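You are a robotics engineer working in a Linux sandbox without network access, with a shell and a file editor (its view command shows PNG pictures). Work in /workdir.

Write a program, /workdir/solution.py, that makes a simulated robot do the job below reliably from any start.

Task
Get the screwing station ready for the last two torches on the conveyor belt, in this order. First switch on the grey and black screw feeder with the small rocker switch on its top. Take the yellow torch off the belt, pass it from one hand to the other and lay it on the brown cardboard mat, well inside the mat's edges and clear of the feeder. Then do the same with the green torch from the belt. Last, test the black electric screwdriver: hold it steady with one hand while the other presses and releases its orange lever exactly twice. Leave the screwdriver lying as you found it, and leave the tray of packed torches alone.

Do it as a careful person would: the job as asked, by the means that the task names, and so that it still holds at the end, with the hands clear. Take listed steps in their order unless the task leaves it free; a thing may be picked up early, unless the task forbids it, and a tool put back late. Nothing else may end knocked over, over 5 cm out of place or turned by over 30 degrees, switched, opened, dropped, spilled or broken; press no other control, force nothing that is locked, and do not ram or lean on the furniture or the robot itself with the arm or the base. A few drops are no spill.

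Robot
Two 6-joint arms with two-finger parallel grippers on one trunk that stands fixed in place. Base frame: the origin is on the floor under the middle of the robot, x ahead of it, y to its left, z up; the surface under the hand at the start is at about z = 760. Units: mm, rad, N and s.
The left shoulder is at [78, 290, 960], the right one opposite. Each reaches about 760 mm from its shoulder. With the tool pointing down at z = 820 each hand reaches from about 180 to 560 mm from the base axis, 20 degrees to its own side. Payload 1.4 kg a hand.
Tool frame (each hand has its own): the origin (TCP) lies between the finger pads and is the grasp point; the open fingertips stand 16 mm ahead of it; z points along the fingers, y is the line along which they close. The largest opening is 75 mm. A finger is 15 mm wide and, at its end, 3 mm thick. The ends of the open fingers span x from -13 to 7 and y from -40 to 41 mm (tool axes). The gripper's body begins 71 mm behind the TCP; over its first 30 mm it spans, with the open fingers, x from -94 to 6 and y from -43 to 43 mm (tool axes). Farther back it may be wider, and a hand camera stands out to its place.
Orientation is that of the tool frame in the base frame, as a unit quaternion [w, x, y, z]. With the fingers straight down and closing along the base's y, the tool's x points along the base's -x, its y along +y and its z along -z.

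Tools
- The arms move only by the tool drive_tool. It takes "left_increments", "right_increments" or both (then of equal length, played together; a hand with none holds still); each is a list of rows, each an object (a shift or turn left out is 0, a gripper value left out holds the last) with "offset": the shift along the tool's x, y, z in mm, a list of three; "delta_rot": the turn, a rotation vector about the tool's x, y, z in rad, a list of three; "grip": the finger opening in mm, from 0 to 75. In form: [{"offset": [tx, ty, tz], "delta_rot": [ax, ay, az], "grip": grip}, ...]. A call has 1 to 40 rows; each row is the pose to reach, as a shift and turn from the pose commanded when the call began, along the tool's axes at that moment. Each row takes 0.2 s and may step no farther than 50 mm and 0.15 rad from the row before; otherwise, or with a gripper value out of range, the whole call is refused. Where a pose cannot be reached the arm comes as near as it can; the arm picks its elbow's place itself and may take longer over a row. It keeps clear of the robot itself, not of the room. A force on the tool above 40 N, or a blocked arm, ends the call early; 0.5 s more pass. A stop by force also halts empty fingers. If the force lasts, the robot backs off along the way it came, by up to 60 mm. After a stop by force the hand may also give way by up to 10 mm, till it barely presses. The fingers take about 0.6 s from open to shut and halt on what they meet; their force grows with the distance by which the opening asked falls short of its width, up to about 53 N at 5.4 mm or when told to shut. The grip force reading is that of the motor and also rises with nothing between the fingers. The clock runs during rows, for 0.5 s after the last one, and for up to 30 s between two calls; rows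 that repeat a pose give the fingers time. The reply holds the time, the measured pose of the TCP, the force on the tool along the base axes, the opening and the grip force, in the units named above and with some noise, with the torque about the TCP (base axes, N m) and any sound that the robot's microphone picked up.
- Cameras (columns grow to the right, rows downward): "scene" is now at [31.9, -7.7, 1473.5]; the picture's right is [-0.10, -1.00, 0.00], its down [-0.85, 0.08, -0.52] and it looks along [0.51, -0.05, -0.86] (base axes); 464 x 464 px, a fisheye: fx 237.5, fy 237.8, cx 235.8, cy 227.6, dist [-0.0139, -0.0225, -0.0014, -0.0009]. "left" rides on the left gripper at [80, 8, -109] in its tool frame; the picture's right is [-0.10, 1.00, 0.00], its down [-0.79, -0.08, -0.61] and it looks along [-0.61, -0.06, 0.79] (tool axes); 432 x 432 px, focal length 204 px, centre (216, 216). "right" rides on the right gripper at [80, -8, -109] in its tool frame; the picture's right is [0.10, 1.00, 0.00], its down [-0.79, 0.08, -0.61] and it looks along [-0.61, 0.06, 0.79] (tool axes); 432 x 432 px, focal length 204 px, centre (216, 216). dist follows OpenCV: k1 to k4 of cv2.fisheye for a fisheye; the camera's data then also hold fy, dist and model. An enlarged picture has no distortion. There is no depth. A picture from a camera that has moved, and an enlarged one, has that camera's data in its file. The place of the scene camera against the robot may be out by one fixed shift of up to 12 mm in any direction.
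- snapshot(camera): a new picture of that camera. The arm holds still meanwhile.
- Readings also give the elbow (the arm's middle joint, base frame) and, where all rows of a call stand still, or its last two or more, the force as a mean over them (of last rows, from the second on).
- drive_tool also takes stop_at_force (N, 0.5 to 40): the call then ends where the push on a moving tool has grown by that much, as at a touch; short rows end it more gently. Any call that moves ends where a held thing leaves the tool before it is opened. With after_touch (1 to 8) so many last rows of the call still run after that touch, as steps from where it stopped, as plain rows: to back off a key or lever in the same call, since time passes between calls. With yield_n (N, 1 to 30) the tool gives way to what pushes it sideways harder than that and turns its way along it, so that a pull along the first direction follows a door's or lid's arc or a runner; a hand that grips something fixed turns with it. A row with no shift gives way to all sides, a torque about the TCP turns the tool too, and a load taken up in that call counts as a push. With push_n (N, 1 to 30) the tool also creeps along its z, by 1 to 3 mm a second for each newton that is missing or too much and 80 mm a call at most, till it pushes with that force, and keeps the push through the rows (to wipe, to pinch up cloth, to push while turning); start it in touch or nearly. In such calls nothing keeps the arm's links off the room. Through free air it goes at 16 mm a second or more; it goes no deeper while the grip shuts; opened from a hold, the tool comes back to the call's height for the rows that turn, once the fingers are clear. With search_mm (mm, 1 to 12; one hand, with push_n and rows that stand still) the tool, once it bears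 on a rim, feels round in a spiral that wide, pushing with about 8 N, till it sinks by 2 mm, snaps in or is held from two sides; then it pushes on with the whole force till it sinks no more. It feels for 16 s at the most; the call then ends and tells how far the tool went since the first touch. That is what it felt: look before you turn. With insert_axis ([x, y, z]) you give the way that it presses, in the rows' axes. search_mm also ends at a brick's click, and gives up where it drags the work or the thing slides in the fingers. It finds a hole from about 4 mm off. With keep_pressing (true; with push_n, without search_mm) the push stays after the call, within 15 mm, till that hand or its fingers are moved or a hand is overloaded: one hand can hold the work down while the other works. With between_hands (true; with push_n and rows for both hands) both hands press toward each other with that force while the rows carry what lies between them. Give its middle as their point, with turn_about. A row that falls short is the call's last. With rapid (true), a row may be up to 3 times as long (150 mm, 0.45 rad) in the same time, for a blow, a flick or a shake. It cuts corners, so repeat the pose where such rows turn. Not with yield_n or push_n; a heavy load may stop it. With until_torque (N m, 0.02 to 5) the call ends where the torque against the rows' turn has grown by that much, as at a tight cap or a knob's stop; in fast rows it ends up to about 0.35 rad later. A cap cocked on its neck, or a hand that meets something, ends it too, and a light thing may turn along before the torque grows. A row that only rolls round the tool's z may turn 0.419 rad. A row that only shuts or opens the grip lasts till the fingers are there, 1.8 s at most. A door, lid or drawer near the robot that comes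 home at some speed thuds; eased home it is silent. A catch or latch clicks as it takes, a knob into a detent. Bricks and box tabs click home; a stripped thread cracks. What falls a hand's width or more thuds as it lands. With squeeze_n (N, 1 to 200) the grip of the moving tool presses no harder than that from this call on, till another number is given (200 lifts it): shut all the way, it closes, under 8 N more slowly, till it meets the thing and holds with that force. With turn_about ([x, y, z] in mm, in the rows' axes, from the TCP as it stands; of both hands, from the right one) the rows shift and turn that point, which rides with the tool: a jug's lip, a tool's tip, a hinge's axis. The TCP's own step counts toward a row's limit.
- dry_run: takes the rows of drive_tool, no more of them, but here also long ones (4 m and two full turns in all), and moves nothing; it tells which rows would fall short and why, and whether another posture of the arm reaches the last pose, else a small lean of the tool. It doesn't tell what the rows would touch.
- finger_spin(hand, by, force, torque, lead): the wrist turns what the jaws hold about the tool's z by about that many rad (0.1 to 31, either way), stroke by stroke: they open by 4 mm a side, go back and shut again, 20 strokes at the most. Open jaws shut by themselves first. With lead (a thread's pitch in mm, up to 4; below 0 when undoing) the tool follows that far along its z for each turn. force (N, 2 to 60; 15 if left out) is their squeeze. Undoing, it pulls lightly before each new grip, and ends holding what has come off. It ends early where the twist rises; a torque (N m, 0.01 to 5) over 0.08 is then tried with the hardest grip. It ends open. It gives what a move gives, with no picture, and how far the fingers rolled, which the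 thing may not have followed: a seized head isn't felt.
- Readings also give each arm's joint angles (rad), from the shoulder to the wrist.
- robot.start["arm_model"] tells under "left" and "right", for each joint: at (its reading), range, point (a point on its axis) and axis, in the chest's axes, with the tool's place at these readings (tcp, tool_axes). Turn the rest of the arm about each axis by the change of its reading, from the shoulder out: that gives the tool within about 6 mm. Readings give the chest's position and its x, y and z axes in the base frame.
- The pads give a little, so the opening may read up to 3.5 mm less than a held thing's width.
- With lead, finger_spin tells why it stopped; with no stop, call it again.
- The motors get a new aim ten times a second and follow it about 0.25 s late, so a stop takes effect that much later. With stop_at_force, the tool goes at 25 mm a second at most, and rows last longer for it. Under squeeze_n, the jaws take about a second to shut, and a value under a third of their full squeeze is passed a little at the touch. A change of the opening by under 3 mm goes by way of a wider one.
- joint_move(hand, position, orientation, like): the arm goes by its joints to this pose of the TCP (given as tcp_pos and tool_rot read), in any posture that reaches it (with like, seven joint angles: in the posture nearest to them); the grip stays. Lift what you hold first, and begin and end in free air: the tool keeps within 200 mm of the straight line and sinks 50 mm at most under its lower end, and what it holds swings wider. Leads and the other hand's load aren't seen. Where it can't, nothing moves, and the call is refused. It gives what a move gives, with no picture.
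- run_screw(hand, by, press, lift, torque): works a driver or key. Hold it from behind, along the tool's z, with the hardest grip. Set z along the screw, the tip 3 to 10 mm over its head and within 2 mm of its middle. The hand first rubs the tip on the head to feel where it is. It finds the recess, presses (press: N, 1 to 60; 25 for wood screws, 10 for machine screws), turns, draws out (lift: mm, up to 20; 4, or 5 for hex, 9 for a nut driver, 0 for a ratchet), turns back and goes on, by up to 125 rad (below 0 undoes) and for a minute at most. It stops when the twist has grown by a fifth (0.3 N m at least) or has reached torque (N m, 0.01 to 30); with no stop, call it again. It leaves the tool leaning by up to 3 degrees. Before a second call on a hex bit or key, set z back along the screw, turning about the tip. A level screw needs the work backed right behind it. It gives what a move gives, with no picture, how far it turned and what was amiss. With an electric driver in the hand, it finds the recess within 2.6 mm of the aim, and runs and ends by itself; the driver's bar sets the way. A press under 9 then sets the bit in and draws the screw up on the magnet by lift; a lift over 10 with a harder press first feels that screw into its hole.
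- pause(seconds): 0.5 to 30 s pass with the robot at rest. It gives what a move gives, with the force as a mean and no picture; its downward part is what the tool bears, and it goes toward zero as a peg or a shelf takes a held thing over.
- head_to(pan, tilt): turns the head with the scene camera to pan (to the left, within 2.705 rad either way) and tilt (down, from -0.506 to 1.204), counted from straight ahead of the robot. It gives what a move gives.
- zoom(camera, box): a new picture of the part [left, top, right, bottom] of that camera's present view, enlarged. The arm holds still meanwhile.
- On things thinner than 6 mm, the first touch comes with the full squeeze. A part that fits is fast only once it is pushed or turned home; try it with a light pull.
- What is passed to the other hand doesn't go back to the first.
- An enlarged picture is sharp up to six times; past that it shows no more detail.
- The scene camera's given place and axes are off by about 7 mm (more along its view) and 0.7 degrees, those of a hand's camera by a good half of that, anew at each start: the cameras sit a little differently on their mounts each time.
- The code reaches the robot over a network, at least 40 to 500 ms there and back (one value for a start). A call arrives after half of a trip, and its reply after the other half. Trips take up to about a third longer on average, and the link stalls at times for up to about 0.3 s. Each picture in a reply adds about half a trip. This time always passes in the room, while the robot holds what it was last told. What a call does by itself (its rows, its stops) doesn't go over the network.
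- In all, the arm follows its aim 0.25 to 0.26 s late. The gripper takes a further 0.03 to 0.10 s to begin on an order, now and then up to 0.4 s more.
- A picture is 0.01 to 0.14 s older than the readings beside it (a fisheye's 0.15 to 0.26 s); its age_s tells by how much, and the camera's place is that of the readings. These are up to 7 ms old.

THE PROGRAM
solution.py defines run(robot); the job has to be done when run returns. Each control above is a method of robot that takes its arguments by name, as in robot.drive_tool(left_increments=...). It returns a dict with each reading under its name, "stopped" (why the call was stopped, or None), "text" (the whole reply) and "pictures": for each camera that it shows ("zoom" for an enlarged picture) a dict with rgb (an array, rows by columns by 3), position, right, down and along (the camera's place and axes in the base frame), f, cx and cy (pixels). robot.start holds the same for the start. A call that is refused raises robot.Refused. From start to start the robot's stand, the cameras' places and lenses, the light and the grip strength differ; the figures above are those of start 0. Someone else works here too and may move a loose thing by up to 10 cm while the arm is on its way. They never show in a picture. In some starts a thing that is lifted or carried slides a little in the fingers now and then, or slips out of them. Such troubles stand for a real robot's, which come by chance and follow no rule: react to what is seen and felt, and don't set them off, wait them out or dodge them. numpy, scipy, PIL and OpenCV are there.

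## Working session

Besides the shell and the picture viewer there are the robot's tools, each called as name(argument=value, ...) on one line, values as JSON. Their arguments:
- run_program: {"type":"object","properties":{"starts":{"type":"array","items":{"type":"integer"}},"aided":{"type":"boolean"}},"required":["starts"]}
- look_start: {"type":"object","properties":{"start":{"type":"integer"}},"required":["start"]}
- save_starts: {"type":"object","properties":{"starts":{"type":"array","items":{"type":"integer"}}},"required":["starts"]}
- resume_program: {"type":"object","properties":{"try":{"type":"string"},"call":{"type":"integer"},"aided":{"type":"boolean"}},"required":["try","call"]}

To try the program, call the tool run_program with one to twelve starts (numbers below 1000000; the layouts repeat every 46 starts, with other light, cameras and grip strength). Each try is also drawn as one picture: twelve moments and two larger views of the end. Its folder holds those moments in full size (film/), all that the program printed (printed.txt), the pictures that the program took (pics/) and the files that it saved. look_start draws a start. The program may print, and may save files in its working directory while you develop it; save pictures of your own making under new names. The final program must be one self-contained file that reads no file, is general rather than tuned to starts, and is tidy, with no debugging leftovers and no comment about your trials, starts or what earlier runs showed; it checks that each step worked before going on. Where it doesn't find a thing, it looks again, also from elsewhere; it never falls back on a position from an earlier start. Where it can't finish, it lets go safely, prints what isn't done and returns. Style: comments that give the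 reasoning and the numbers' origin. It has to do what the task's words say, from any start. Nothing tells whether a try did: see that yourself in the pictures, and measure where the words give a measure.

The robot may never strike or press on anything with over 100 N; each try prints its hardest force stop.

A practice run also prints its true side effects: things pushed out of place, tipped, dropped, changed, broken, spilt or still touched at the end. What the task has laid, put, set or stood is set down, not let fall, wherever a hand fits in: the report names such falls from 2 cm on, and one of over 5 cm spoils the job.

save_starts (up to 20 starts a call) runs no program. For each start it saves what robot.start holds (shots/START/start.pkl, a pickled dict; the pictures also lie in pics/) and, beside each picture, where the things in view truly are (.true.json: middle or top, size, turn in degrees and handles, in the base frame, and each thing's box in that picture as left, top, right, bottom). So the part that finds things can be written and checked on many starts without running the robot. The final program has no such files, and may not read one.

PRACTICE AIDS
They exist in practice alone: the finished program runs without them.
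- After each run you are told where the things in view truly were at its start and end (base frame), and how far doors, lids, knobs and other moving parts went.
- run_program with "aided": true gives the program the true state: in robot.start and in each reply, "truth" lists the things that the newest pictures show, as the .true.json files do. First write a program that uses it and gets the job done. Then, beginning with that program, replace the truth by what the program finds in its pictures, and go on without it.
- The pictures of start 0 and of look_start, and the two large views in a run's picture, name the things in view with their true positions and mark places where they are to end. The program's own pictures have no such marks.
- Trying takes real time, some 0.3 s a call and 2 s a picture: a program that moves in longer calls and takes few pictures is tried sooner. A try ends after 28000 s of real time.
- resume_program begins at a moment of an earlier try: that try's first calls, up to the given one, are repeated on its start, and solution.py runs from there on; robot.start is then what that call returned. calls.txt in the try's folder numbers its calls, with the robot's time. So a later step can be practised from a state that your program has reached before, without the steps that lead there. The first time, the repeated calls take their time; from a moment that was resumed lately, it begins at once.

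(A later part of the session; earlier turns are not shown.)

run_program(starts=[600,601,602,603,604,7105,18206,29307,330408,441509], aided=false)

```text
start 600: the program ran to its end; ended at 272 s after 212 calls; force stops 0; side effects: none; picture: runs/029_start600/film.png
truly, at the start (base frame, mm): unscrewed torch middle [603.0, 50.0, 782.0], turned -90.0 degrees; taped cardboard mat top [385.0, 70.0, 762.0], turned -90.0 degrees; unscrewed torch middle [604.0, 170.0, 782.0], turned -90.0 degrees; electric screwdriver middle [326.0, -243.0, 782.0], turned -165.0 degrees; screwdriver lever middle [314.0, -246.0, 799.0], turned to -0.0 degrees (shut 0.0, open 4.0); torch plug slider middle [300.0, 253.0, 861.0], slid to 0.0 (shut 0.0, open 16.0); spare bit middle [327.0, -475.0, 766.0], turned 173.0 degrees; torch switch middle [386.0, 254.0, 873.0], slid to -0.0 (shut 0.0, open 5.0); bit box middle [340.0, -475.0, 771.0], turned -94.0 degrees; spare bit middle [340.0, -475.0, 766.0], turned 176.0 degrees; screwed torch middle [363.0, 258.0, 853.0], turned 92.0 degrees; spare bit middle [353.0, -475.0, 766.0], turned 179.0 degrees; screwdriver cord middle [267.0, -601.0, 766.0]; screwdriver bit middle [293.0, -115.0, 781.0], turned to -0.0 degrees (shut 0.0, open 360.0); count slip middle [370.0, -580.0, 761.0], its own corners [[323.0, -536.0, 760.0], [313.0, -609.0, 760.0], [417.0, -624.0, 760.0], [427.0, -551.0, 760.0]], 100% lying open; screwed torch middle [329.0, 302.0, 824.0], turned -63.0 degrees
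truly, at the end (base frame, mm): feeder power switch middle [521.0, -207.0, 904.0], turned to 12.0 degrees (shut -12.0, open 12.0); unscrewed torch middle [387.0, 17.0, 785.0], turned 92.0 degrees; taped cardboard mat top [385.0, 70.0, 762.0], turned -90.0 degrees; unscrewed torch middle [390.0, 119.0, 785.0], turned 92.0 degrees; electric screwdriver middle [326.0, -243.0, 781.0], turned -165.0 degrees; screwdriver lever middle [313.0, -247.0, 799.0], turned to -0.0 degrees (shut 0.0, open 4.0); torch switch middle [386.0, 254.0, 873.0], slid to -0.0 (shut 0.0, open 5.0); screwed torch middle [363.0, 354.0, 834.0], turned 86.0 degrees; screwed torch middle [363.0, 258.0, 853.0], turned 92.0 degrees; feeder plug middle [509.0, -470.0, 845.0], turned -90.0 degrees; screwed torch middle [326.0, 394.0, 826.0], turned -61.0 degrees; screwed torch middle [316.0, 496.0, 874.0], turned 118.0 degrees; screwed torch middle [329.0, 302.0, 824.0], turned -63.0 degrees; torch plug slider middle [300.0, 253.0, 861.0], slid to 0.0 (shut 0.0, open 16.0); screw box middle [420.0, -343.0, 790.0], turned -88.0 degrees; screwed torch middle [310.0, 446.0, 835.0], turned 105.0 degrees
truly, parts that move: screwdriver lever turns from 0 (shut) to 4 (open) degrees: -0 at the start, -0 to 3.6 on the way, -0 at the end; torch plug slider slides from 0 (shut) to 16 (open) mm: 0 at the start, 0 to 0 on the way, 0 at the end; torch switch slides from 0 (shut) to 5 (open) mm: -0 at the start, -0 to -0 on the way, -0 at the end; screwdriver bit turns from 0 (shut) to 360 (open) degrees: -0 at the start, -0 to 33307.1 on the way, 33307.1 at the end; feeder power switch turns from -12 (shut) to 12 (open) degrees: -12 at the start, -12 to 12 on the way, 12 at the end; direction switch slides from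 0 (shut) to 6 (open) mm: 0 at the start, 0 to 0 on the way, 0 at the end
Done: look round
Done: switch on the feeder
Done: pass and lay the yellow torch
Done: pass and lay the green torch
Done: see that both torches lie well
Done: test the screwdriver
Done: see that the torches still lie well

start 601: the program ran to its end; ended at 291 s after 219 calls; force stops 0; side effects: none; picture: runs/029_start601/film.png
truly, at the start (base frame, mm): feeder power switch middle [571.0, -157.0, 904.0], turned to -12.0 degrees (shut -12.0, open 12.0); unscrewed torch middle [653.0, 100.0, 782.0], turned -90.0 degrees; taped cardboard mat top [435.0, 120.0, 762.0], turned -90.0 degrees; unscrewed torch middle [654.0, 220.0, 782.0], turned -90.0 degrees; electric screwdriver middle [376.0, -193.0, 782.0], turned -165.0 degrees; screwdriver lever middle [364.0, -196.0, 799.0], turned to -0.0 degrees (shut 0.0, open 4.0); torch plug slider middle [350.0, 303.0, 861.0], slid to 0.0 (shut 0.0, open 16.0); torch switch middle [436.0, 304.0, 873.0], slid to -0.0 (shut 0.0, open 5.0); screwed torch middle [413.0, 308.0, 853.0], turned 92.0 degrees; screwdriver bit middle [343.0, -65.0, 781.0], turned to -0.0 degrees (shut 0.0, open 360.0); screwed torch middle [379.0, 352.0, 824.0], turned -63.0 degrees; screw feeder middle [508.0, -108.0, 832.0], turned -94.0 degrees; screwed torch middle [425.0, 327.0, 791.0], turned -88.0 degrees; screw box middle [469.0, -293.0, 790.0], turned -88.0 degrees; screwed torch middle [413.0, 404.0, 834.0], turned 86.0 degrees; screwed torch middle [377.0, 381.0, 788.0], turned -88.0 degrees
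truly, at the end (base frame, mm): feeder power switch middle [571.0, -157.0, 904.0], turned to 12.0 degrees (shut -12.0, open 12.0); unscrewed torch middle [432.0, 103.0, 785.0], turned 103.0 degrees; taped cardboard mat top [435.0, 120.0, 762.0], turned -90.0 degrees; unscrewed torch middle [418.0, 195.0, 785.0], turned 104.0 degrees; electric screwdriver middle [377.0, -193.0, 782.0], turned -165.0 degrees; screwdriver lever middle [364.0, -196.0, 799.0], turned to -0.0 degrees (shut 0.0, open 4.0); torch switch middle [436.0, 304.0, 873.0], slid to -0.0 (shut 0.0, open 5.0); screwed torch middle [413.0, 308.0, 853.0], turned 92.0 degrees; torch plug slider middle [350.0, 303.0, 861.0], slid to 0.0 (shut 0.0, open 16.0); screwed torch middle [413.0, 404.0, 834.0], turned 86.0 degrees; screwed torch middle [379.0, 352.0, 824.0], turned -63.0 degrees; screwed torch middle [376.0, 444.0, 826.0], turned -61.0 degrees; screwed torch middle [425.0, 327.0, 791.0], turned -88.0 degrees; feeder plug middle [559.0, -420.0, 845.0], turned -90.0 degrees; screwed torch middle [377.0, 381.0, 788.0], turned -88.0 degrees; screwed torch middle [415.0, 438.0, 788.0], turned -89.0 degrees
truly, parts that move: feeder power switch turns from -12 (shut) to 12 (open) degrees: -12 at the start, -12 to 12 on the way, 12 at the end; screwdriver lever turns from 0 (shut) to 4 (open) degrees: -0 at the start, -0 to 3.6 on the way, -0 at the end; torch plug slider slides from 0 (shut) to 16 (open) mm: 0 at the start, 0 to 0 on the way, 0 at the end; torch switch slides from 0 (shut) to 5 (open) mm: -0 at the start, -0 to -0 on the way, -0 at the end; screwdriver bit turns from 0 (shut) to 360 (open) degrees: -0 at the start, -0 to 36812.9 on the way, 36812.9 at the end; direction switch slides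 from 0 (shut) to 6 (open) mm: 0 at the start, 0 to 0 on the way, 0 at the end
Done: look round
Done: switch on the feeder
Done: pass and lay the yellow torch
Done: pass and lay the green torch
Done: see that both torches lie well
Done: test the screwdriver
Done: see that the torches still lie well

start 602: the program ran to its end; ended at 286 s after 213 calls; force stops 0; side effects: none; picture: runs/029_start602/film.png
truly, at the start (base frame, mm): unscrewed torch middle [603.0, 100.0, 782.0], turned -90.0 degrees; taped cardboard mat top [385.0, 120.0, 762.0], turned -90.0 degrees; unscrewed torch middle [604.0, 220.0, 782.0], turned -90.0 degrees; electric screwdriver middle [326.0, -193.0, 782.0], turned -165.0 degrees; screwdriver lever middle [314.0, -196.0, 799.0], turned to -0.0 degrees (shut 0.0, open 4.0); spare bit middle [327.0, -425.0, 766.0], turned 173.0 degrees; bit box middle [340.0, -425.0, 771.0], turned -94.0 degrees; spare bit middle [340.0, -425.0, 766.0], turned 176.0 degrees; spare bit middle [354.0, -425.0, 766.0], turned 179.0 degrees; torch plug slider middle [300.0, 303.0, 861.0], slid to 0.0 (shut 0.0, open 16.0); screwdriver cord middle [268.0, -551.0, 766.0]; count slip middle [370.0, -530.0, 761.0], its own corners [[323.0, -486.0, 760.0], [313.0, -559.0, 760.0], [417.0, -574.0, 760.0], [427.0, -501.0, 760.0]], 100% lying open; screwdriver bit middle [293.0, -65.0, 781.0], turned to -0.0 degrees (shut 0.0, open 360.0); torch switch middle [385.0, 304.0, 873.0], slid to -0.0 (shut 0.0, open 5.0); screwed torch middle [363.0, 308.0, 853.0], turned 92.0 degrees; feeder plug middle [509.0, -420.0, 845.0], turned -90.0 degrees
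truly, at the end (base frame, mm): feeder power switch middle [521.0, -157.0, 904.0], turned to 12.0 degrees (shut -12.0, open 12.0); unscrewed torch middle [392.0, 77.0, 785.0], turned 93.0 degrees; taped cardboard mat top [385.0, 120.0, 762.0], turned -90.0 degrees; unscrewed torch middle [392.0, 182.0, 785.0], turned 108.0 degrees; electric screwdriver middle [329.0, -193.0, 782.0], turned -166.0 degrees; screwdriver lever middle [316.0, -196.0, 799.0], turned to -0.0 degrees (shut 0.0, open 4.0); torch switch middle [385.0, 304.0, 873.0], slid to -0.0 (shut 0.0, open 5.0); feeder plug middle [509.0, -420.0, 845.0], turned -90.0 degrees; screwed torch middle [363.0, 308.0, 853.0], turned 92.0 degrees; screwed torch middle [363.0, 404.0, 834.0], turned 86.0 degrees; torch plug slider middle [300.0, 303.0, 861.0], slid to 0.0 (shut 0.0, open 16.0); screwed torch middle [329.0, 352.0, 824.0], turned -63.0 degrees; screwed torch middle [326.0, 444.0, 826.0], turned -61.0 degrees; screw box middle [420.0, -293.0, 790.0], turned -88.0 degrees; screwed torch middle [315.0, 547.0, 874.0], turned 118.0 degrees; screwed torch middle [310.0, 496.0, 835.0], turned 105.0 degrees
truly, parts that move: screwdriver lever turns from 0 (shut) to 4 (open) degrees: -0 at the start, -0 to 3.6 on the way, -0 at the end; torch plug slider slides from 0 (shut) to 16 (open) mm: 0 at the start, 0 to 0 on the way, 0 at the end; screwdriver bit turns from 0 (shut) to 360 (open) degrees: -0 at the start, -0 to 48447.4 on the way, 48447.4 at the end; torch switch slides from 0 (shut) to 5 (open) mm: -0 at the start, -0 to -0 on the way, -0 at the end; feeder power switch turns from -12 (shut) to 12 (open) degrees: -12 at the start, -12 to 12 on the way, 12 at the end; direction switch slides from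 0 (shut) to 6 (open) mm: 0 at the start, 0 to 0 on the way, 0 at the end
Done: look round
Done: switch on the feeder
Done: pass and lay the yellow torch
Done: pass and lay the green torch
Done: see that both torches lie well
Done: test the screwdriver
Done: see that the torches still lie well

start 603: the program ran to its end; ended at 287 s after 214 calls; force stops 0; side effects: none; picture: runs/029_start603/film.png
truly, at the start (base frame, mm): feeder power switch middle [521.0, -107.0, 904.0], turned to -12.0 degrees (shut -12.0, open 12.0); unscrewed torch middle [603.0, 150.0, 782.0], turned -90.0 degrees; taped cardboard mat top [385.0, 170.0, 762.0], turned -90.0 degrees; unscrewed torch middle [604.0, 270.0, 782.0], turned -90.0 degrees; electric screwdriver middle [326.0, -143.0, 782.0], turned -165.0 degrees; screwdriver lever middle [314.0, -146.0, 799.0], turned to -0.0 degrees (shut 0.0, open 4.0); torch plug slider middle [300.0, 353.0, 861.0], slid to 0.0 (shut 0.0, open 16.0); torch switch middle [385.0, 354.0, 873.0], slid to -0.0 (shut 0.0, open 5.0); screwdriver cord middle [268.0, -501.0, 766.0]; screwed torch middle [363.0, 358.0, 853.0], turned 92.0 degrees; spare bit middle [327.0, -375.0, 766.0], turned 173.0 degrees; bit box middle [340.0, -375.0, 771.0], turned -94.0 degrees; spare bit middle [340.0, -375.0, 766.0], turned 176.0 degrees; spare bit middle [354.0, -375.0, 766.0], turned 179.0 degrees; count slip middle [370.0, -480.0, 761.0], its own corners [[323.0, -436.0, 760.0], [313.0, -509.0, 760.0], [417.0, -524.0, 760.0], [427.0, -451.0, 760.0]], 100% lying open; feeder plug middle [509.0, -370.0, 845.0], turned -90.0 degrees
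truly, at the end (base frame, mm): feeder power switch middle [521.0, -107.0, 904.0], turned to 12.0 degrees (shut -12.0, open 12.0); unscrewed torch middle [410.0, 138.0, 785.0], turned 120.0 degrees; taped cardboard mat top [385.0, 170.0, 762.0], turned -90.0 degrees; unscrewed torch middle [362.0, 225.0, 785.0], turned 120.0 degrees; electric screwdriver middle [326.0, -142.0, 782.0], turned -165.0 degrees; screwdriver lever middle [313.0, -146.0, 799.0], turned to -0.0 degrees (shut 0.0, open 4.0); torch switch middle [385.0, 354.0, 873.0], slid to -0.0 (shut 0.0, open 5.0); screwed torch middle [363.0, 358.0, 853.0], turned 92.0 degrees; feeder plug middle [509.0, -370.0, 845.0], turned -90.0 degrees; torch plug slider middle [300.0, 353.0, 861.0], slid to 0.0 (shut 0.0, open 16.0); screwed torch middle [363.0, 454.0, 834.0], turned 86.0 degrees; screwed torch middle [329.0, 402.0, 824.0], turned -63.0 degrees; screw box middle [420.0, -243.0, 790.0], turned -88.0 degrees; screwed torch middle [326.0, 494.0, 826.0], turned -61.0 degrees; screwed torch middle [327.0, 431.0, 788.0], turned -87.0 degrees; feeder cord middle [495.0, -271.0, 771.0]
truly, parts that move: feeder power switch turns from -12 (shut) to 12 (open) degrees: -12 at the start, -12 to 12 on the way, 12 at the end; screwdriver lever turns from 0 (shut) to 4 (open) degrees: -0 at the start, -0 to 3.6 on the way, -0 at the end; torch plug slider slides from 0 (shut) to 16 (open) mm: 0 at the start, 0 to 0 on the way, 0 at the end; torch switch slides from 0 (shut) to 5 (open) mm: -0 at the start, -0 to -0 on the way, -0 at the end; screwdriver bit turns from 0 (shut) to 360 (open) degrees: -0 at the start, -0 to 34982.8 on the way, 34982.8 at the end; direction switch slides from 0 (shut) to 6 (open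) mm: 0 at the start, 0 to 0 on the way, 0 at the end
Done: look round
Done: switch on the feeder
Done: pass and lay the yellow torch
Done: pass and lay the green torch
Done: see that both torches lie well
Done: test the screwdriver
Done: see that the torches still lie well

start 604: the program ran to its end; ended at 320 s after 218 calls; force stops 0; side effects: none; picture: runs/029_start604/film.png
truly, at the start (base frame, mm): feeder power switch middle [471.0, -157.0, 904.0], turned to -12.0 degrees (shut -12.0, open 12.0); unscrewed torch middle [553.0, 100.0, 782.0], turned -90.0 degrees; taped cardboard mat top [335.0, 120.0, 762.0], turned -90.0 degrees; unscrewed torch middle [554.0, 220.0, 782.0], turned -90.0 degrees; electric screwdriver middle [276.0, -193.0, 782.0], turned -165.0 degrees; screwdriver lever middle [264.0, -196.0, 799.0], turned to -0.0 degrees (shut 0.0, open 4.0); direction switch middle [285.0, -263.0, 795.0], slid to 0.0 (shut 0.0, open 6.0); screw box middle [369.0, -293.0, 790.0], turned -88.0 degrees; feeder plug middle [459.0, -420.0, 845.0], turned -90.0 degrees; torch plug slider middle [259.0, 306.0, 861.0], slid to 0.0 (shut 0.0, open 16.0); torch switch middle [344.0, 306.0, 872.0], slid to -0.0 (shut 0.0, open 5.0); screwed torch middle [321.0, 311.0, 853.0], turned 92.0 degrees; bit box middle [290.0, -425.0, 771.0], turned -94.0 degrees; spare bit middle [304.0, -425.0, 766.0], turned 179.0 degrees; spare bit middle [290.0, -425.0, 766.0], turned 176.0 degrees; spare bit middle [277.0, -425.0, 766.0], turned 173.0 degrees
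truly, at the end (base frame, mm): feeder power switch middle [471.0, -157.0, 904.0], turned to 12.0 degrees (shut -12.0, open 12.0); unscrewed torch middle [353.0, 93.0, 785.0], turned 92.0 degrees; taped cardboard mat top [335.0, 120.0, 762.0], turned -90.0 degrees; unscrewed torch middle [359.0, 185.0, 785.0], turned 92.0 degrees; electric screwdriver middle [276.0, -193.0, 782.0], turned -165.0 degrees; screwdriver lever middle [264.0, -196.0, 799.0], turned to -0.0 degrees (shut 0.0, open 4.0); torch switch middle [344.0, 306.0, 872.0], slid to -0.0 (shut 0.0, open 5.0); feeder plug middle [459.0, -420.0, 845.0], turned -90.0 degrees; screwed torch middle [321.0, 311.0, 853.0], turned 92.0 degrees; screwed torch middle [312.0, 406.0, 834.0], turned 83.0 degrees; torch plug slider middle [259.0, 306.0, 861.0], slid to 0.0 (shut 0.0, open 16.0); screwed torch middle [280.0, 353.0, 824.0], turned -62.0 degrees; screwed torch middle [325.0, 327.0, 791.0], turned -88.0 degrees; feeder cord middle [445.0, -321.0, 771.0]; screw box middle [370.0, -293.0, 790.0], turned -88.0 degrees; screwed torch middle [276.0, 445.0, 825.0], turned -61.0 degrees
truly, parts that move: feeder power switch turns from -12 (shut) to 12 (open) degrees: -12 at the start, -12 to 12 on the way, 12 at the end; screwdriver lever turns from 0 (shut) to 4 (open) degrees: -0 at the start, -0 to 3.5 on the way, -0 at the end; direction switch slides from 0 (shut) to 6 (open) mm: 0 at the start, 0 to 0 on the way, 0 at the end; torch plug slider slides from 0 (shut) to 16 (open) mm: 0 at the start, 0 to 0 on the way, 0 at the end; torch switch slides from 0 (shut) to 5 (open) mm: -0 at the start, -0 to -0 on the way, -0 at the end; screwdriver bit turns from 0 (shut) to 360 (open) degrees: -0 at the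 start, -0 to 68032.2 on the way, 68032.2 at the end
Done: look round
Done: switch on the feeder
Done: pass and lay the yellow torch
Done: pass and lay the green torch
Done: see that both torches lie well
Done: test the screwdriver
Done: see that the torches still lie well

start 7105: the program ran to its end; ended at 349 s after 208 calls; force stops 0; side effects: none; picture: runs/029_start7105/film.png
truly, at the start (base frame, mm): feeder power switch middle [471.0, -157.0, 904.0], turned to -12.0 degrees (shut -12.0, open 12.0); unscrewed torch middle [553.0, 100.0, 782.0], turned -90.0 degrees; taped cardboard mat top [335.0, 120.0, 762.0], turned -90.0 degrees; unscrewed torch middle [554.0, 220.0, 782.0], turned -90.0 degrees; electric screwdriver middle [276.0, -193.0, 782.0], turned -165.0 degrees; screwdriver lever middle [264.0, -196.0, 799.0], turned to -0.0 degrees (shut 0.0, open 4.0); torch switch middle [345.0, 306.0, 872.0], slid to -0.0 (shut 0.0, open 5.0); torch plug slider middle [260.0, 306.0, 861.0], slid to 0.0 (shut 0.0, open 16.0); screwed torch middle [322.0, 311.0, 853.0], turned 92.0 degrees; direction switch middle [285.0, -263.0, 795.0], slid to 0.0 (shut 0.0, open 6.0); screw box middle [369.0, -293.0, 790.0], turned -88.0 degrees; feeder plug middle [459.0, -420.0, 845.0], turned -90.0 degrees; screwed torch middle [280.0, 353.0, 824.0], turned -62.0 degrees; bit box middle [290.0, -425.0, 771.0], turned -94.0 degrees; spare bit middle [304.0, -425.0, 766.0], turned 179.0 degrees; spare bit middle [290.0, -425.0, 766.0], turned 176.0 degrees
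truly, at the end (base frame, mm): feeder power switch middle [471.0, -157.0, 904.0], turned to 12.0 degrees (shut -12.0, open 12.0); unscrewed torch middle [355.0, 91.0, 785.0], turned 92.0 degrees; taped cardboard mat top [335.0, 120.0, 762.0], turned -90.0 degrees; unscrewed torch middle [358.0, 181.0, 785.0], turned 92.0 degrees; electric screwdriver middle [276.0, -193.0, 781.0], turned -165.0 degrees; screwdriver lever middle [263.0, -196.0, 799.0], turned to -0.0 degrees (shut 0.0, open 4.0); torch switch middle [345.0, 306.0, 872.0], slid to -0.0 (shut 0.0, open 5.0); feeder plug middle [459.0, -420.0, 845.0], turned -90.0 degrees; screwed torch middle [322.0, 311.0, 853.0], turned 92.0 degrees; screwed torch middle [312.0, 406.0, 834.0], turned 83.0 degrees; torch plug slider middle [260.0, 306.0, 861.0], slid to 0.0 (shut 0.0, open 16.0); screwed torch middle [280.0, 353.0, 824.0], turned -62.0 degrees; feeder cord middle [445.0, -321.0, 771.0]; screw box middle [370.0, -293.0, 790.0], turned -88.0 degrees; screwed torch middle [276.0, 445.0, 825.0], turned -61.0 degrees; screwed torch middle [277.0, 382.0, 789.0], turned -87.0 degrees
truly, parts that move: feeder power switch turns from -12 (shut) to 12 (open) degrees: -12 at the start, -12 to 12 on the way, 12 at the end; screwdriver lever turns from 0 (shut) to 4 (open) degrees: -0 at the start, -0 to 3.6 on the way, -0 at the end; torch switch slides from 0 (shut) to 5 (open) mm: -0 at the start, -0 to -0 on the way, -0 at the end; torch plug slider slides from 0 (shut) to 16 (open) mm: 0 at the start, 0 to 0 on the way, 0 at the end; direction switch slides from 0 (shut) to 6 (open) mm: 0 at the start, 0 to 0 on the way, 0 at the end; screwdriver bit turns from 0 (shut) to 360 (open) degrees: -0 at the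 start, -0 to 91360.5 on the way, 91360.5 at the end
Done: look round
Done: switch on the feeder
Done: pass and lay the yellow torch
Done: pass and lay the green torch
Done: see that both torches lie well
Done: test the screwdriver
Done: see that the torches still lie well

start 18206: the program ran to its end; ended at 354 s after 214 calls; force stops 0; side effects: none; picture: runs/029_start18206/film.png
truly, at the start (base frame, mm): feeder power switch middle [571.0, -157.0, 904.0], turned to -12.0 degrees (shut -12.0, open 12.0); unscrewed torch middle [653.0, 100.0, 782.0], turned -90.0 degrees; taped cardboard mat top [435.0, 120.0, 762.0], turned -90.0 degrees; unscrewed torch middle [654.0, 220.0, 782.0], turned -90.0 degrees; electric screwdriver middle [376.0, -193.0, 782.0], turned -165.0 degrees; screwdriver lever middle [364.0, -196.0, 799.0], turned to -0.0 degrees (shut 0.0, open 4.0); torch plug slider middle [350.0, 303.0, 861.0], slid to 0.0 (shut 0.0, open 16.0); screwdriver bit middle [343.0, -65.0, 781.0], turned to -0.0 degrees (shut 0.0, open 360.0); torch switch middle [436.0, 304.0, 873.0], slid to -0.0 (shut 0.0, open 5.0); screwed torch middle [413.0, 308.0, 853.0], turned 92.0 degrees; screw feeder middle [508.0, -108.0, 832.0], turned -94.0 degrees; screwed torch middle [379.0, 352.0, 824.0], turned -63.0 degrees; screwed torch middle [425.0, 327.0, 791.0], turned -88.0 degrees; screw box middle [469.0, -293.0, 790.0], turned -88.0 degrees; screwed torch middle [413.0, 404.0, 834.0], turned 86.0 degrees; screwed torch middle [377.0, 381.0, 788.0], turned -88.0 degrees
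truly, at the end (base frame, mm): feeder power switch middle [571.0, -157.0, 904.0], turned to 12.0 degrees (shut -12.0, open 12.0); unscrewed torch middle [437.0, 88.0, 785.0], turned 107.0 degrees; taped cardboard mat top [435.0, 120.0, 762.0], turned -90.0 degrees; unscrewed torch middle [437.0, 184.0, 785.0], turned 108.0 degrees; electric screwdriver middle [377.0, -193.0, 781.0], turned -165.0 degrees; screwdriver lever middle [364.0, -196.0, 799.0], turned to -0.0 degrees (shut 0.0, open 4.0); torch switch middle [436.0, 304.0, 873.0], slid to -0.0 (shut 0.0, open 5.0); screwed torch middle [413.0, 308.0, 853.0], turned 92.0 degrees; torch plug slider middle [350.0, 303.0, 861.0], slid to 0.0 (shut 0.0, open 16.0); screwed torch middle [413.0, 404.0, 834.0], turned 86.0 degrees; screwed torch middle [379.0, 352.0, 824.0], turned -63.0 degrees; screwed torch middle [376.0, 444.0, 826.0], turned -61.0 degrees; feeder plug middle [559.0, -420.0, 845.0], turned -90.0 degrees; screwed torch middle [425.0, 327.0, 791.0], turned -88.0 degrees; screwed torch middle [360.0, 496.0, 835.0], turned 105.0 degrees; screwed torch middle [377.0, 381.0, 788.0], turned -88.0 degrees
truly, parts that move: feeder power switch turns from -12 (shut) to 12 (open) degrees: -12 at the start, -12 to 12 on the way, 12 at the end; screwdriver lever turns from 0 (shut) to 4 (open) degrees: -0 at the start, -0 to 3.6 on the way, -0 at the end; torch plug slider slides from 0 (shut) to 16 (open) mm: 0 at the start, 0 to 0 on the way, 0 at the end; screwdriver bit turns from 0 (shut) to 360 (open) degrees: -0 at the start, -0 to 50681.6 on the way, 50681.6 at the end; torch switch slides from 0 (shut) to 5 (open) mm: -0 at the start, -0 to -0 on the way, -0 at the end; direction switch slides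 from 0 (shut) to 6 (open) mm: 0 at the start, 0 to 0 on the way, 0 at the end
Done: look round
Done: switch on the feeder
Done: pass and lay the yellow torch
Done: pass and lay the green torch
Done: see that both torches lie well
Done: test the screwdriver
Done: see that the torches still lie well

start 29307: the program ran to its end; ended at 340 s after 202 calls; force stops 0; side effects: none; picture: runs/029_start29307/film.png
truly, at the start (base frame, mm): feeder power switch middle [521.0, -107.0, 904.0], turned to -12.0 degrees (shut -12.0, open 12.0); unscrewed torch middle [603.0, 150.0, 782.0], turned -90.0 degrees; taped cardboard mat top [385.0, 170.0, 762.0], turned -90.0 degrees; unscrewed torch middle [604.0, 270.0, 782.0], turned -90.0 degrees; electric screwdriver middle [326.0, -143.0, 782.0], turned -165.0 degrees; screwdriver lever middle [314.0, -146.0, 799.0], turned to -0.0 degrees (shut 0.0, open 4.0); torch plug slider middle [300.0, 353.0, 861.0], slid to 0.0 (shut 0.0, open 16.0); torch switch middle [385.0, 354.0, 873.0], slid to -0.0 (shut 0.0, open 5.0); screwed torch middle [363.0, 358.0, 853.0], turned 92.0 degrees; screwdriver cord middle [268.0, -501.0, 766.0]; spare bit middle [327.0, -375.0, 766.0], turned 173.0 degrees; bit box middle [340.0, -375.0, 771.0], turned -94.0 degrees; spare bit middle [340.0, -375.0, 766.0], turned 176.0 degrees; spare bit middle [354.0, -375.0, 766.0], turned 179.0 degrees; count slip middle [370.0, -480.0, 761.0], its own corners [[323.0, -436.0, 760.0], [313.0, -509.0, 760.0], [417.0, -524.0, 760.0], [427.0, -451.0, 760.0]], 100% lying open; feeder plug middle [509.0, -370.0, 845.0], turned -90.0 degrees
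truly, at the end (base frame, mm): feeder power switch middle [521.0, -107.0, 904.0], turned to 12.0 degrees (shut -12.0, open 12.0); unscrewed torch middle [410.0, 135.0, 785.0], turned 120.0 degrees; taped cardboard mat top [385.0, 170.0, 762.0], turned -90.0 degrees; unscrewed torch middle [359.0, 231.0, 785.0], turned 120.0 degrees; electric screwdriver middle [327.0, -143.0, 782.0], turned -165.0 degrees; screwdriver lever middle [314.0, -146.0, 799.0], turned to -0.0 degrees (shut 0.0, open 4.0); torch switch middle [385.0, 354.0, 873.0], slid to -0.0 (shut 0.0, open 5.0); screwed torch middle [363.0, 358.0, 853.0], turned 92.0 degrees; feeder plug middle [509.0, -370.0, 845.0], turned -90.0 degrees; torch plug slider middle [300.0, 353.0, 861.0], slid to 0.0 (shut 0.0, open 16.0); screwed torch middle [363.0, 454.0, 834.0], turned 86.0 degrees; screwed torch middle [329.0, 402.0, 824.0], turned -63.0 degrees; screwed torch middle [326.0, 494.0, 826.0], turned -61.0 degrees; screwed torch middle [327.0, 431.0, 788.0], turned -87.0 degrees; screw box middle [420.0, -243.0, 790.0], turned -87.0 degrees; spare bit middle [354.0, -375.0, 766.0], turned 179.0 degrees
truly, parts that move: feeder power switch turns from -12 (shut) to 12 (open) degrees: -12 at the start, -12 to 12 on the way, 12 at the end; screwdriver lever turns from 0 (shut) to 4 (open) degrees: -0 at the start, -0 to 3.6 on the way, -0 at the end; torch plug slider slides from 0 (shut) to 16 (open) mm: 0 at the start, 0 to 0 on the way, 0 at the end; torch switch slides from 0 (shut) to 5 (open) mm: -0 at the start, -0 to -0 on the way, -0 at the end; screwdriver bit turns from 0 (shut) to 360 (open) degrees: -0 at the start, -0 to 52713.7 on the way, 52713.7 at the end; direction switch slides from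 0 (shut) to 6 (open) mm: 0 at the start, 0 to 0 on the way, 0 at the end
Done: look round
Done: switch on the feeder
Done: pass and lay the yellow torch
Done: pass and lay the green torch
Done: see that both torches lie well
Done: test the screwdriver
Done: see that the torches still lie well

start 330408: the program ran to its end; ended at 285 s after 210 calls; force stops 0; side effects: none; picture: runs/029_start330408/film.png
truly, at the start (base frame, mm): unscrewed torch middle [653.0, 100.0, 782.0], turned -90.0 degrees; taped cardboard mat top [435.0, 120.0, 762.0], turned -90.0 degrees; unscrewed torch middle [654.0, 220.0, 782.0], turned -90.0 degrees; electric screwdriver middle [376.0, -193.0, 782.0], turned -165.0 degrees; screwdriver lever middle [364.0, -196.0, 799.0], turned to -0.0 degrees (shut 0.0, open 4.0); screwdriver bit middle [343.0, -65.0, 781.0], turned to -0.0 degrees (shut 0.0, open 360.0); torch plug slider middle [350.0, 303.0, 861.0], slid to 0.0 (shut 0.0, open 16.0); screw feeder middle [508.0, -108.0, 832.0], turned -94.0 degrees; screwed torch middle [413.0, 308.0, 853.0], turned 92.0 degrees; torch switch middle [436.0, 304.0, 873.0], slid to -0.0 (shut 0.0, open 5.0); screw box middle [469.0, -293.0, 790.0], turned -88.0 degrees; screwed torch middle [379.0, 352.0, 824.0], turned -63.0 degrees; screwed torch middle [425.0, 327.0, 791.0], turned -88.0 degrees; screwed torch middle [377.0, 381.0, 788.0], turned -88.0 degrees; screwed torch middle [413.0, 404.0, 834.0], turned 86.0 degrees; spare bit middle [377.0, -425.0, 766.0], turned 173.0 degrees
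truly, at the end (base frame, mm): feeder power switch middle [571.0, -157.0, 904.0], turned to 12.0 degrees (shut -12.0, open 12.0); unscrewed torch middle [439.0, 88.0, 785.0], turned 107.0 degrees; taped cardboard mat top [435.0, 120.0, 762.0], turned -90.0 degrees; unscrewed torch middle [422.0, 182.0, 785.0], turned 107.0 degrees; electric screwdriver middle [377.0, -192.0, 782.0], turned -165.0 degrees; screwdriver lever middle [364.0, -196.0, 799.0], turned to -0.0 degrees (shut 0.0, open 4.0); torch switch middle [436.0, 304.0, 873.0], slid to -0.0 (shut 0.0, open 5.0); screwed torch middle [413.0, 308.0, 853.0], turned 92.0 degrees; torch plug slider middle [350.0, 303.0, 861.0], slid to 0.0 (shut 0.0, open 16.0); screwed torch middle [413.0, 404.0, 834.0], turned 86.0 degrees; screwed torch middle [379.0, 352.0, 824.0], turned -63.0 degrees; screwed torch middle [376.0, 444.0, 826.0], turned -61.0 degrees; feeder plug middle [559.0, -420.0, 845.0], turned -90.0 degrees; screwed torch middle [425.0, 327.0, 791.0], turned -88.0 degrees; screwed torch middle [360.0, 496.0, 835.0], turned 105.0 degrees; screwed torch middle [377.0, 381.0, 788.0], turned -88.0 degrees
truly, parts that move: screwdriver lever turns from 0 (shut) to 4 (open) degrees: -0 at the start, -0 to 3.6 on the way, -0 at the end; screwdriver bit turns from 0 (shut) to 360 (open) degrees: -0 at the start, -0 to 41625.9 on the way, 41625.9 at the end; torch plug slider slides from 0 (shut) to 16 (open) mm: 0 at the start, 0 to 0 on the way, 0 at the end; torch switch slides from 0 (shut) to 5 (open) mm: -0 at the start, -0 to -0 on the way, -0 at the end; feeder power switch turns from -12 (shut) to 12 (open) degrees: -12 at the start, -12 to 12 on the way, 12 at the end; direction switch slides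 from 0 (shut) to 6 (open) mm: 0 at the start, 0 to 0 on the way, 0 at the end
Done: look round
Done: switch on the feeder
Done: pass and lay the yellow torch
Done: pass and lay the green torch
Done: see that both torches lie well
Done: test the screwdriver
Done: see that the torches still lie well

start 441509: the program ran to its end; ended at 306 s after 222 calls; force stops 0; side effects: none; picture: runs/029_start441509/film.png
truly, at the start (base frame, mm): unscrewed torch middle [553.0, 100.0, 782.0], turned -90.0 degrees; taped cardboard mat top [335.0, 120.0, 762.0], turned -90.0 degrees; unscrewed torch middle [554.0, 220.0, 782.0], turned -90.0 degrees; electric screwdriver middle [276.0, -193.0, 782.0], turned -165.0 degrees; screwdriver lever middle [264.0, -196.0, 799.0], turned to -0.0 degrees (shut 0.0, open 4.0); direction switch middle [285.0, -263.0, 795.0], slid to 0.0 (shut 0.0, open 6.0); screw box middle [369.0, -293.0, 790.0], turned -88.0 degrees; feeder plug middle [459.0, -420.0, 845.0], turned -90.0 degrees; torch plug slider middle [258.0, 307.0, 860.0], slid to 0.0 (shut 0.0, open 16.0); bit box middle [290.0, -425.0, 771.0], turned -94.0 degrees; screwdriver bit middle [243.0, -65.0, 781.0], turned to -0.0 degrees (shut 0.0, open 360.0); torch switch middle [343.0, 307.0, 872.0], slid to -0.0 (shut 0.0, open 5.0); spare bit middle [304.0, -425.0, 766.0], turned 179.0 degrees; spare bit middle [290.0, -425.0, 766.0], turned 176.0 degrees; spare bit middle [277.0, -425.0, 766.0], turned 173.0 degrees; feeder cord middle [445.0, -321.0, 771.0]
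truly, at the end (base frame, mm): feeder power switch middle [471.0, -157.0, 904.0], turned to 12.0 degrees (shut -12.0, open 12.0); unscrewed torch middle [362.0, 68.0, 785.0], turned 90.0 degrees; taped cardboard mat top [335.0, 120.0, 762.0], turned -90.0 degrees; unscrewed torch middle [364.0, 180.0, 785.0], turned 105.0 degrees; electric screwdriver middle [277.0, -194.0, 781.0], turned -165.0 degrees; screwdriver lever middle [264.0, -197.0, 799.0], turned to -0.0 degrees (shut 0.0, open 4.0); feeder plug middle [459.0, -420.0, 845.0], turned -90.0 degrees; torch switch middle [343.0, 307.0, 872.0], slid to -0.0 (shut 0.0, open 5.0); screwed torch middle [321.0, 311.0, 853.0], turned 92.0 degrees; screwed torch middle [312.0, 406.0, 834.0], turned 83.0 degrees; feeder cord middle [445.0, -321.0, 771.0]; torch plug slider middle [258.0, 307.0, 860.0], slid to 0.0 (shut 0.0, open 16.0); screw box middle [370.0, -293.0, 790.0], turned -88.0 degrees; screwed torch middle [280.0, 353.0, 824.0], turned -62.0 degrees; screwed torch middle [325.0, 327.0, 791.0], turned -88.0 degrees; screwed torch middle [276.0, 446.0, 825.0], turned -61.0 degrees
truly, parts that move: screwdriver lever turns from 0 (shut) to 4 (open) degrees: -0 at the start, -0 to 3.6 on the way, -0 at the end; direction switch slides from 0 (shut) to 6 (open) mm: 0 at the start, 0 to 0 on the way, 0 at the end; torch plug slider slides from 0 (shut) to 16 (open) mm: 0 at the start, 0 to 0 on the way, 0 at the end; screwdriver bit turns from 0 (shut) to 360 (open) degrees: -0 at the start, -0 to 62141.8 on the way, 62141.8 at the end; torch switch slides from 0 (shut) to 5 (open) mm: -0 at the start, -0 to -0 on the way, -0 at the end; feeder power switch turns from -12 (shut) to 12 (open) degrees: -12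 at the start, -12 to 12 on the way, 12 at the end
Done: look round
Done: switch on the feeder
Done: pass and lay the yellow torch
Done: pass and lay the green torch
Done: see that both torches lie well
Done: test the screwdriver
Done: see that the torches still lie well
```

```bash
cd /workdir && ls runs/029_start7105 && tail -60 runs/029_start7105/calls.txt | cut -c1-220; for d in runs/029_*; do echo $d $(grep -c -i click $d/calls.txt) $(grep -c -v '^Done' $d/printed.txt); done
```

```text
calls.txt
film
film.png
pics
printed.txt
solution.py
149 261.5 s drive_tool
150 262.7 s drive_tool
151 264.1 s drive_tool
152 264.5 s zoom
153 265.9 s drive_tool
154 266.2 s zoom
155 268.3 s drive_tool
156 269.5 s drive_tool
157 270.9 s pause
158 275.1 s drive_tool
159 275.5 s zoom
160 277.6 s drive_tool
161 278.0 s zoom
162 279.6 s drive_tool
163 279.9 s zoom
164 281.6 s drive_tool
165 283.0 s drive_tool
166 284.4 s drive_tool
167 285.9 s drive_tool
168 287.3 s drive_tool
169 288.7 s drive_tool
170 290.2 s drive_tool
171 291.7 s drive_tool
172 293.1 s drive_tool
173 294.6 s drive_tool
174 296.0 s drive_tool
175 297.4 s drive_tool
176 298.9 s drive_tool
177 300.3 s drive_tool
178 301.7 s drive_tool
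179 303.0 s drive_tool
180 304.3 s pause
181 305.5 s drive_tool
182 305.9 s zoom
183 307.3 s drive_tool
184 307.6 s zoom
185 309.3 s drive_tool
186 310.7 s drive_tool
187 312.1 s drive_tool
188 313.6 s drive_tool
189 315.0 s drive_tool
190 316.4 s drive_tool
191 317.9 s drive_tool
192 319.3 s drive_tool
193 320.8 s drive_tool
194 322.2 s drive_tool
195 323.6 s drive_tool
196 325.1 s drive_tool
197 326.5 s drive_tool
198 328.2 s drive_tool
199 329.6 s drive_tool
200 330.9 s drive_tool
201 333.4 s drive_tool
202 337.6 s drive_tool
203 338.8 s drive_tool
204 340.1 s drive_tool
205 342.5 s drive_tool
206 348.0 s drive_tool
207 348.3 s zoom
208 348.8 s zoom
runs/029_start18206 0 0
runs/029_start29307 0 0
runs/029_start330408 0 0
runs/029_start441509 0 0
runs/029_start600 0 0
runs/029_start601 0 0
runs/029_start602 0 0
runs/029_start603 0 0
runs/029_start604 0 0
runs/029_start7105 0 0
```

View /workdir/runs/029_start7105/film.png

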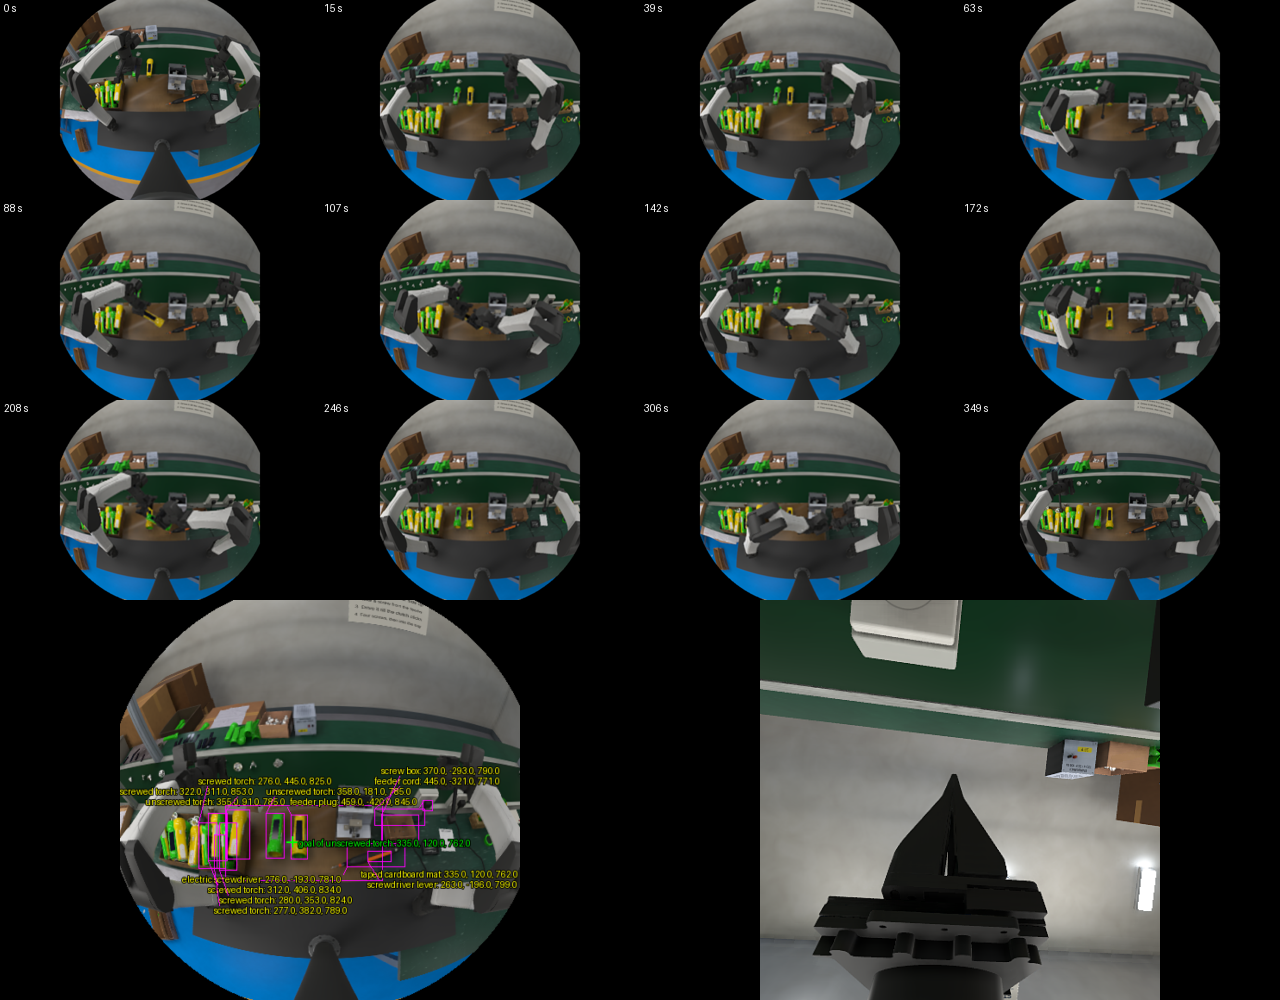

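```bash
cd /workdir && cp solution.py /tmp/final_solution.py && cmp solution.py runs/029_start7105/solution.py && printf 'def run(robot):\n    print(robot.pause(seconds=1)["text"][-200:])\n' > solution.py
```

```text
(no output)
```

resume_program(try="029_start7105", call=182)

```text
start 7105: the program ran to its end; ended at 308 s after 1 calls; force stops 0; side effects: driver is still touched; picture: runs/030_start7105/film.png
truly, at the start (base frame, mm): feeder power switch middle [471.0, -157.0, 904.0], turned to -12.0 degrees (shut -12.0, open 12.0); unscrewed torch middle [553.0, 100.0, 782.0], turned -90.0 degrees; taped cardboard mat top [335.0, 120.0, 762.0], turned -90.0 degrees; unscrewed torch middle [554.0, 220.0, 782.0], turned -90.0 degrees; electric screwdriver middle [276.0, -193.0, 782.0], turned -165.0 degrees; screwdriver lever middle [264.0, -196.0, 799.0], turned to -0.0 degrees (shut 0.0, open 4.0); torch switch middle [345.0, 306.0, 872.0], slid to -0.0 (shut 0.0, open 5.0); torch plug slider middle [260.0, 306.0, 861.0], slid to 0.0 (shut 0.0, open 16.0); screwed torch middle [322.0, 311.0, 853.0], turned 92.0 degrees; direction switch middle [285.0, -263.0, 795.0], slid to 0.0 (shut 0.0, open 6.0); screw box middle [369.0, -293.0, 790.0], turned -88.0 degrees; feeder plug middle [459.0, -420.0, 845.0], turned -90.0 degrees; screwed torch middle [280.0, 353.0, 824.0], turned -62.0 degrees; bit box middle [290.0, -425.0, 771.0], turned -94.0 degrees; spare bit middle [304.0, -425.0, 766.0], turned 179.0 degrees; spare bit middle [290.0, -425.0, 766.0], turned 176.0 degrees
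truly, at the end (base frame, mm): feeder power switch middle [471.0, -157.0, 904.0], turned to 12.0 degrees (shut -12.0, open 12.0); unscrewed torch middle [355.0, 91.0, 785.0], turned 92.0 degrees; taped cardboard mat top [335.0, 120.0, 762.0], turned -90.0 degrees; unscrewed torch middle [358.0, 181.0, 785.0], turned 92.0 degrees; electric screwdriver middle [276.0, -193.0, 781.0], turned -165.0 degrees; screwdriver lever middle [263.0, -196.0, 799.0], turned to -0.0 degrees (shut 0.0, open 4.0); screwdriver bit middle [242.0, -65.0, 781.0], turned to 40766.2 degrees (shut 0.0, open 360.0); direction switch middle [285.0, -263.0, 795.0], slid to -0.0 (shut 0.0, open 6.0); screw box middle [370.0, -293.0, 790.0], turned -88.0 degrees; screw feeder middle [408.0, -107.0, 832.0], turned -93.0 degrees; bit box middle [290.0, -425.0, 771.0], turned -94.0 degrees; feeder plug middle [459.0, -420.0, 845.0], turned -90.0 degrees; count slip middle [320.0, -530.0, 761.0], its own corners [[273.0, -486.0, 760.0], [263.0, -559.0, 760.0], [367.0, -574.0, 760.0], [377.0, -501.0, 760.0]], 100% lying open; screwdriver cord middle [218.0, -551.0, 766.0]; torch plug slider middle [260.0, 306.0, 861.0], slid to 0.0 (shut 0.0, open 16.0); screwed torch middle [322.0, 311.0, 853.0], turned 92.0 degrees
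truly, parts that move: feeder power switch turns from -12 (shut) to 12 (open) degrees: -12 at the start, -12 to 12 on the way, 12 at the end; screwdriver lever turns from 0 (shut) to 4 (open) degrees: -0 at the start, -0 to 3.6 on the way, -0 at the end; torch switch slides from 0 (shut) to 5 (open) mm: -0 at the start, -0 to -0 on the way, -0 at the end; torch plug slider slides from 0 (shut) to 16 (open) mm: 0 at the start, 0 to 0 on the way, 0 at the end; direction switch slides from 0 (shut) to 6 (open) mm: 0 at the start, 0 to 0 on the way, -0 at the end; screwdriver bit turns from 0 (shut) to 360 (open) degrees: -0 at the start, -0 to 40766.2 on the way, 40766.2 at the end
, 0.0, 2.594, 0.599, 0.848, -1.792]
right_elbow: [72.0, -298.8, 1224.0]
chest position: [-0.0, -0.1, 959.9]
chest axes: [[1.0, 0.0, 0.0], [0.0, 1.0, 0.0], [0.0, 0.0, 1.0]]
head pan, tilt: [0.0, 0.951]
```

```bash
cd /workdir && cp /tmp/final_solution.py solution.py && for d in runs/029_*; do cmp solution.py $d/solution.py || echo DIFFERENT; done; python3 -m py_compile solution.py && wc -l solution.py && tail -5 solution.py
```

```text
1400 solution.py
    if steps:
        for on_the_spot in (False, True):
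            with contextlib.suppress(*mishaps):
                station.let_go(on_the_spot)
        print("Not done:", "; ".join(name for name, _, _ in steps))
```

View /workdir/runs/029_start29307/film.png

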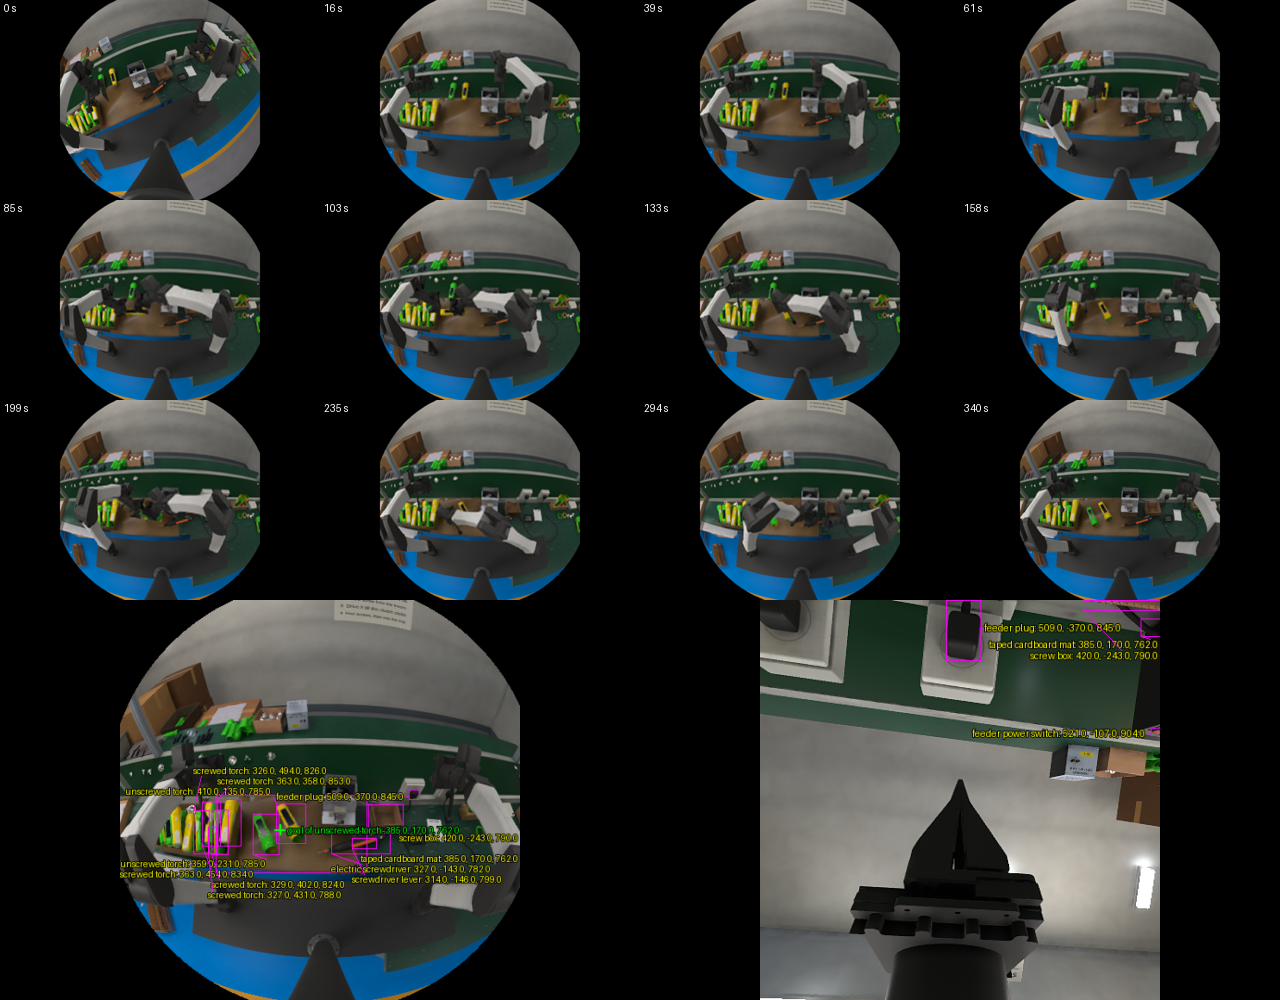

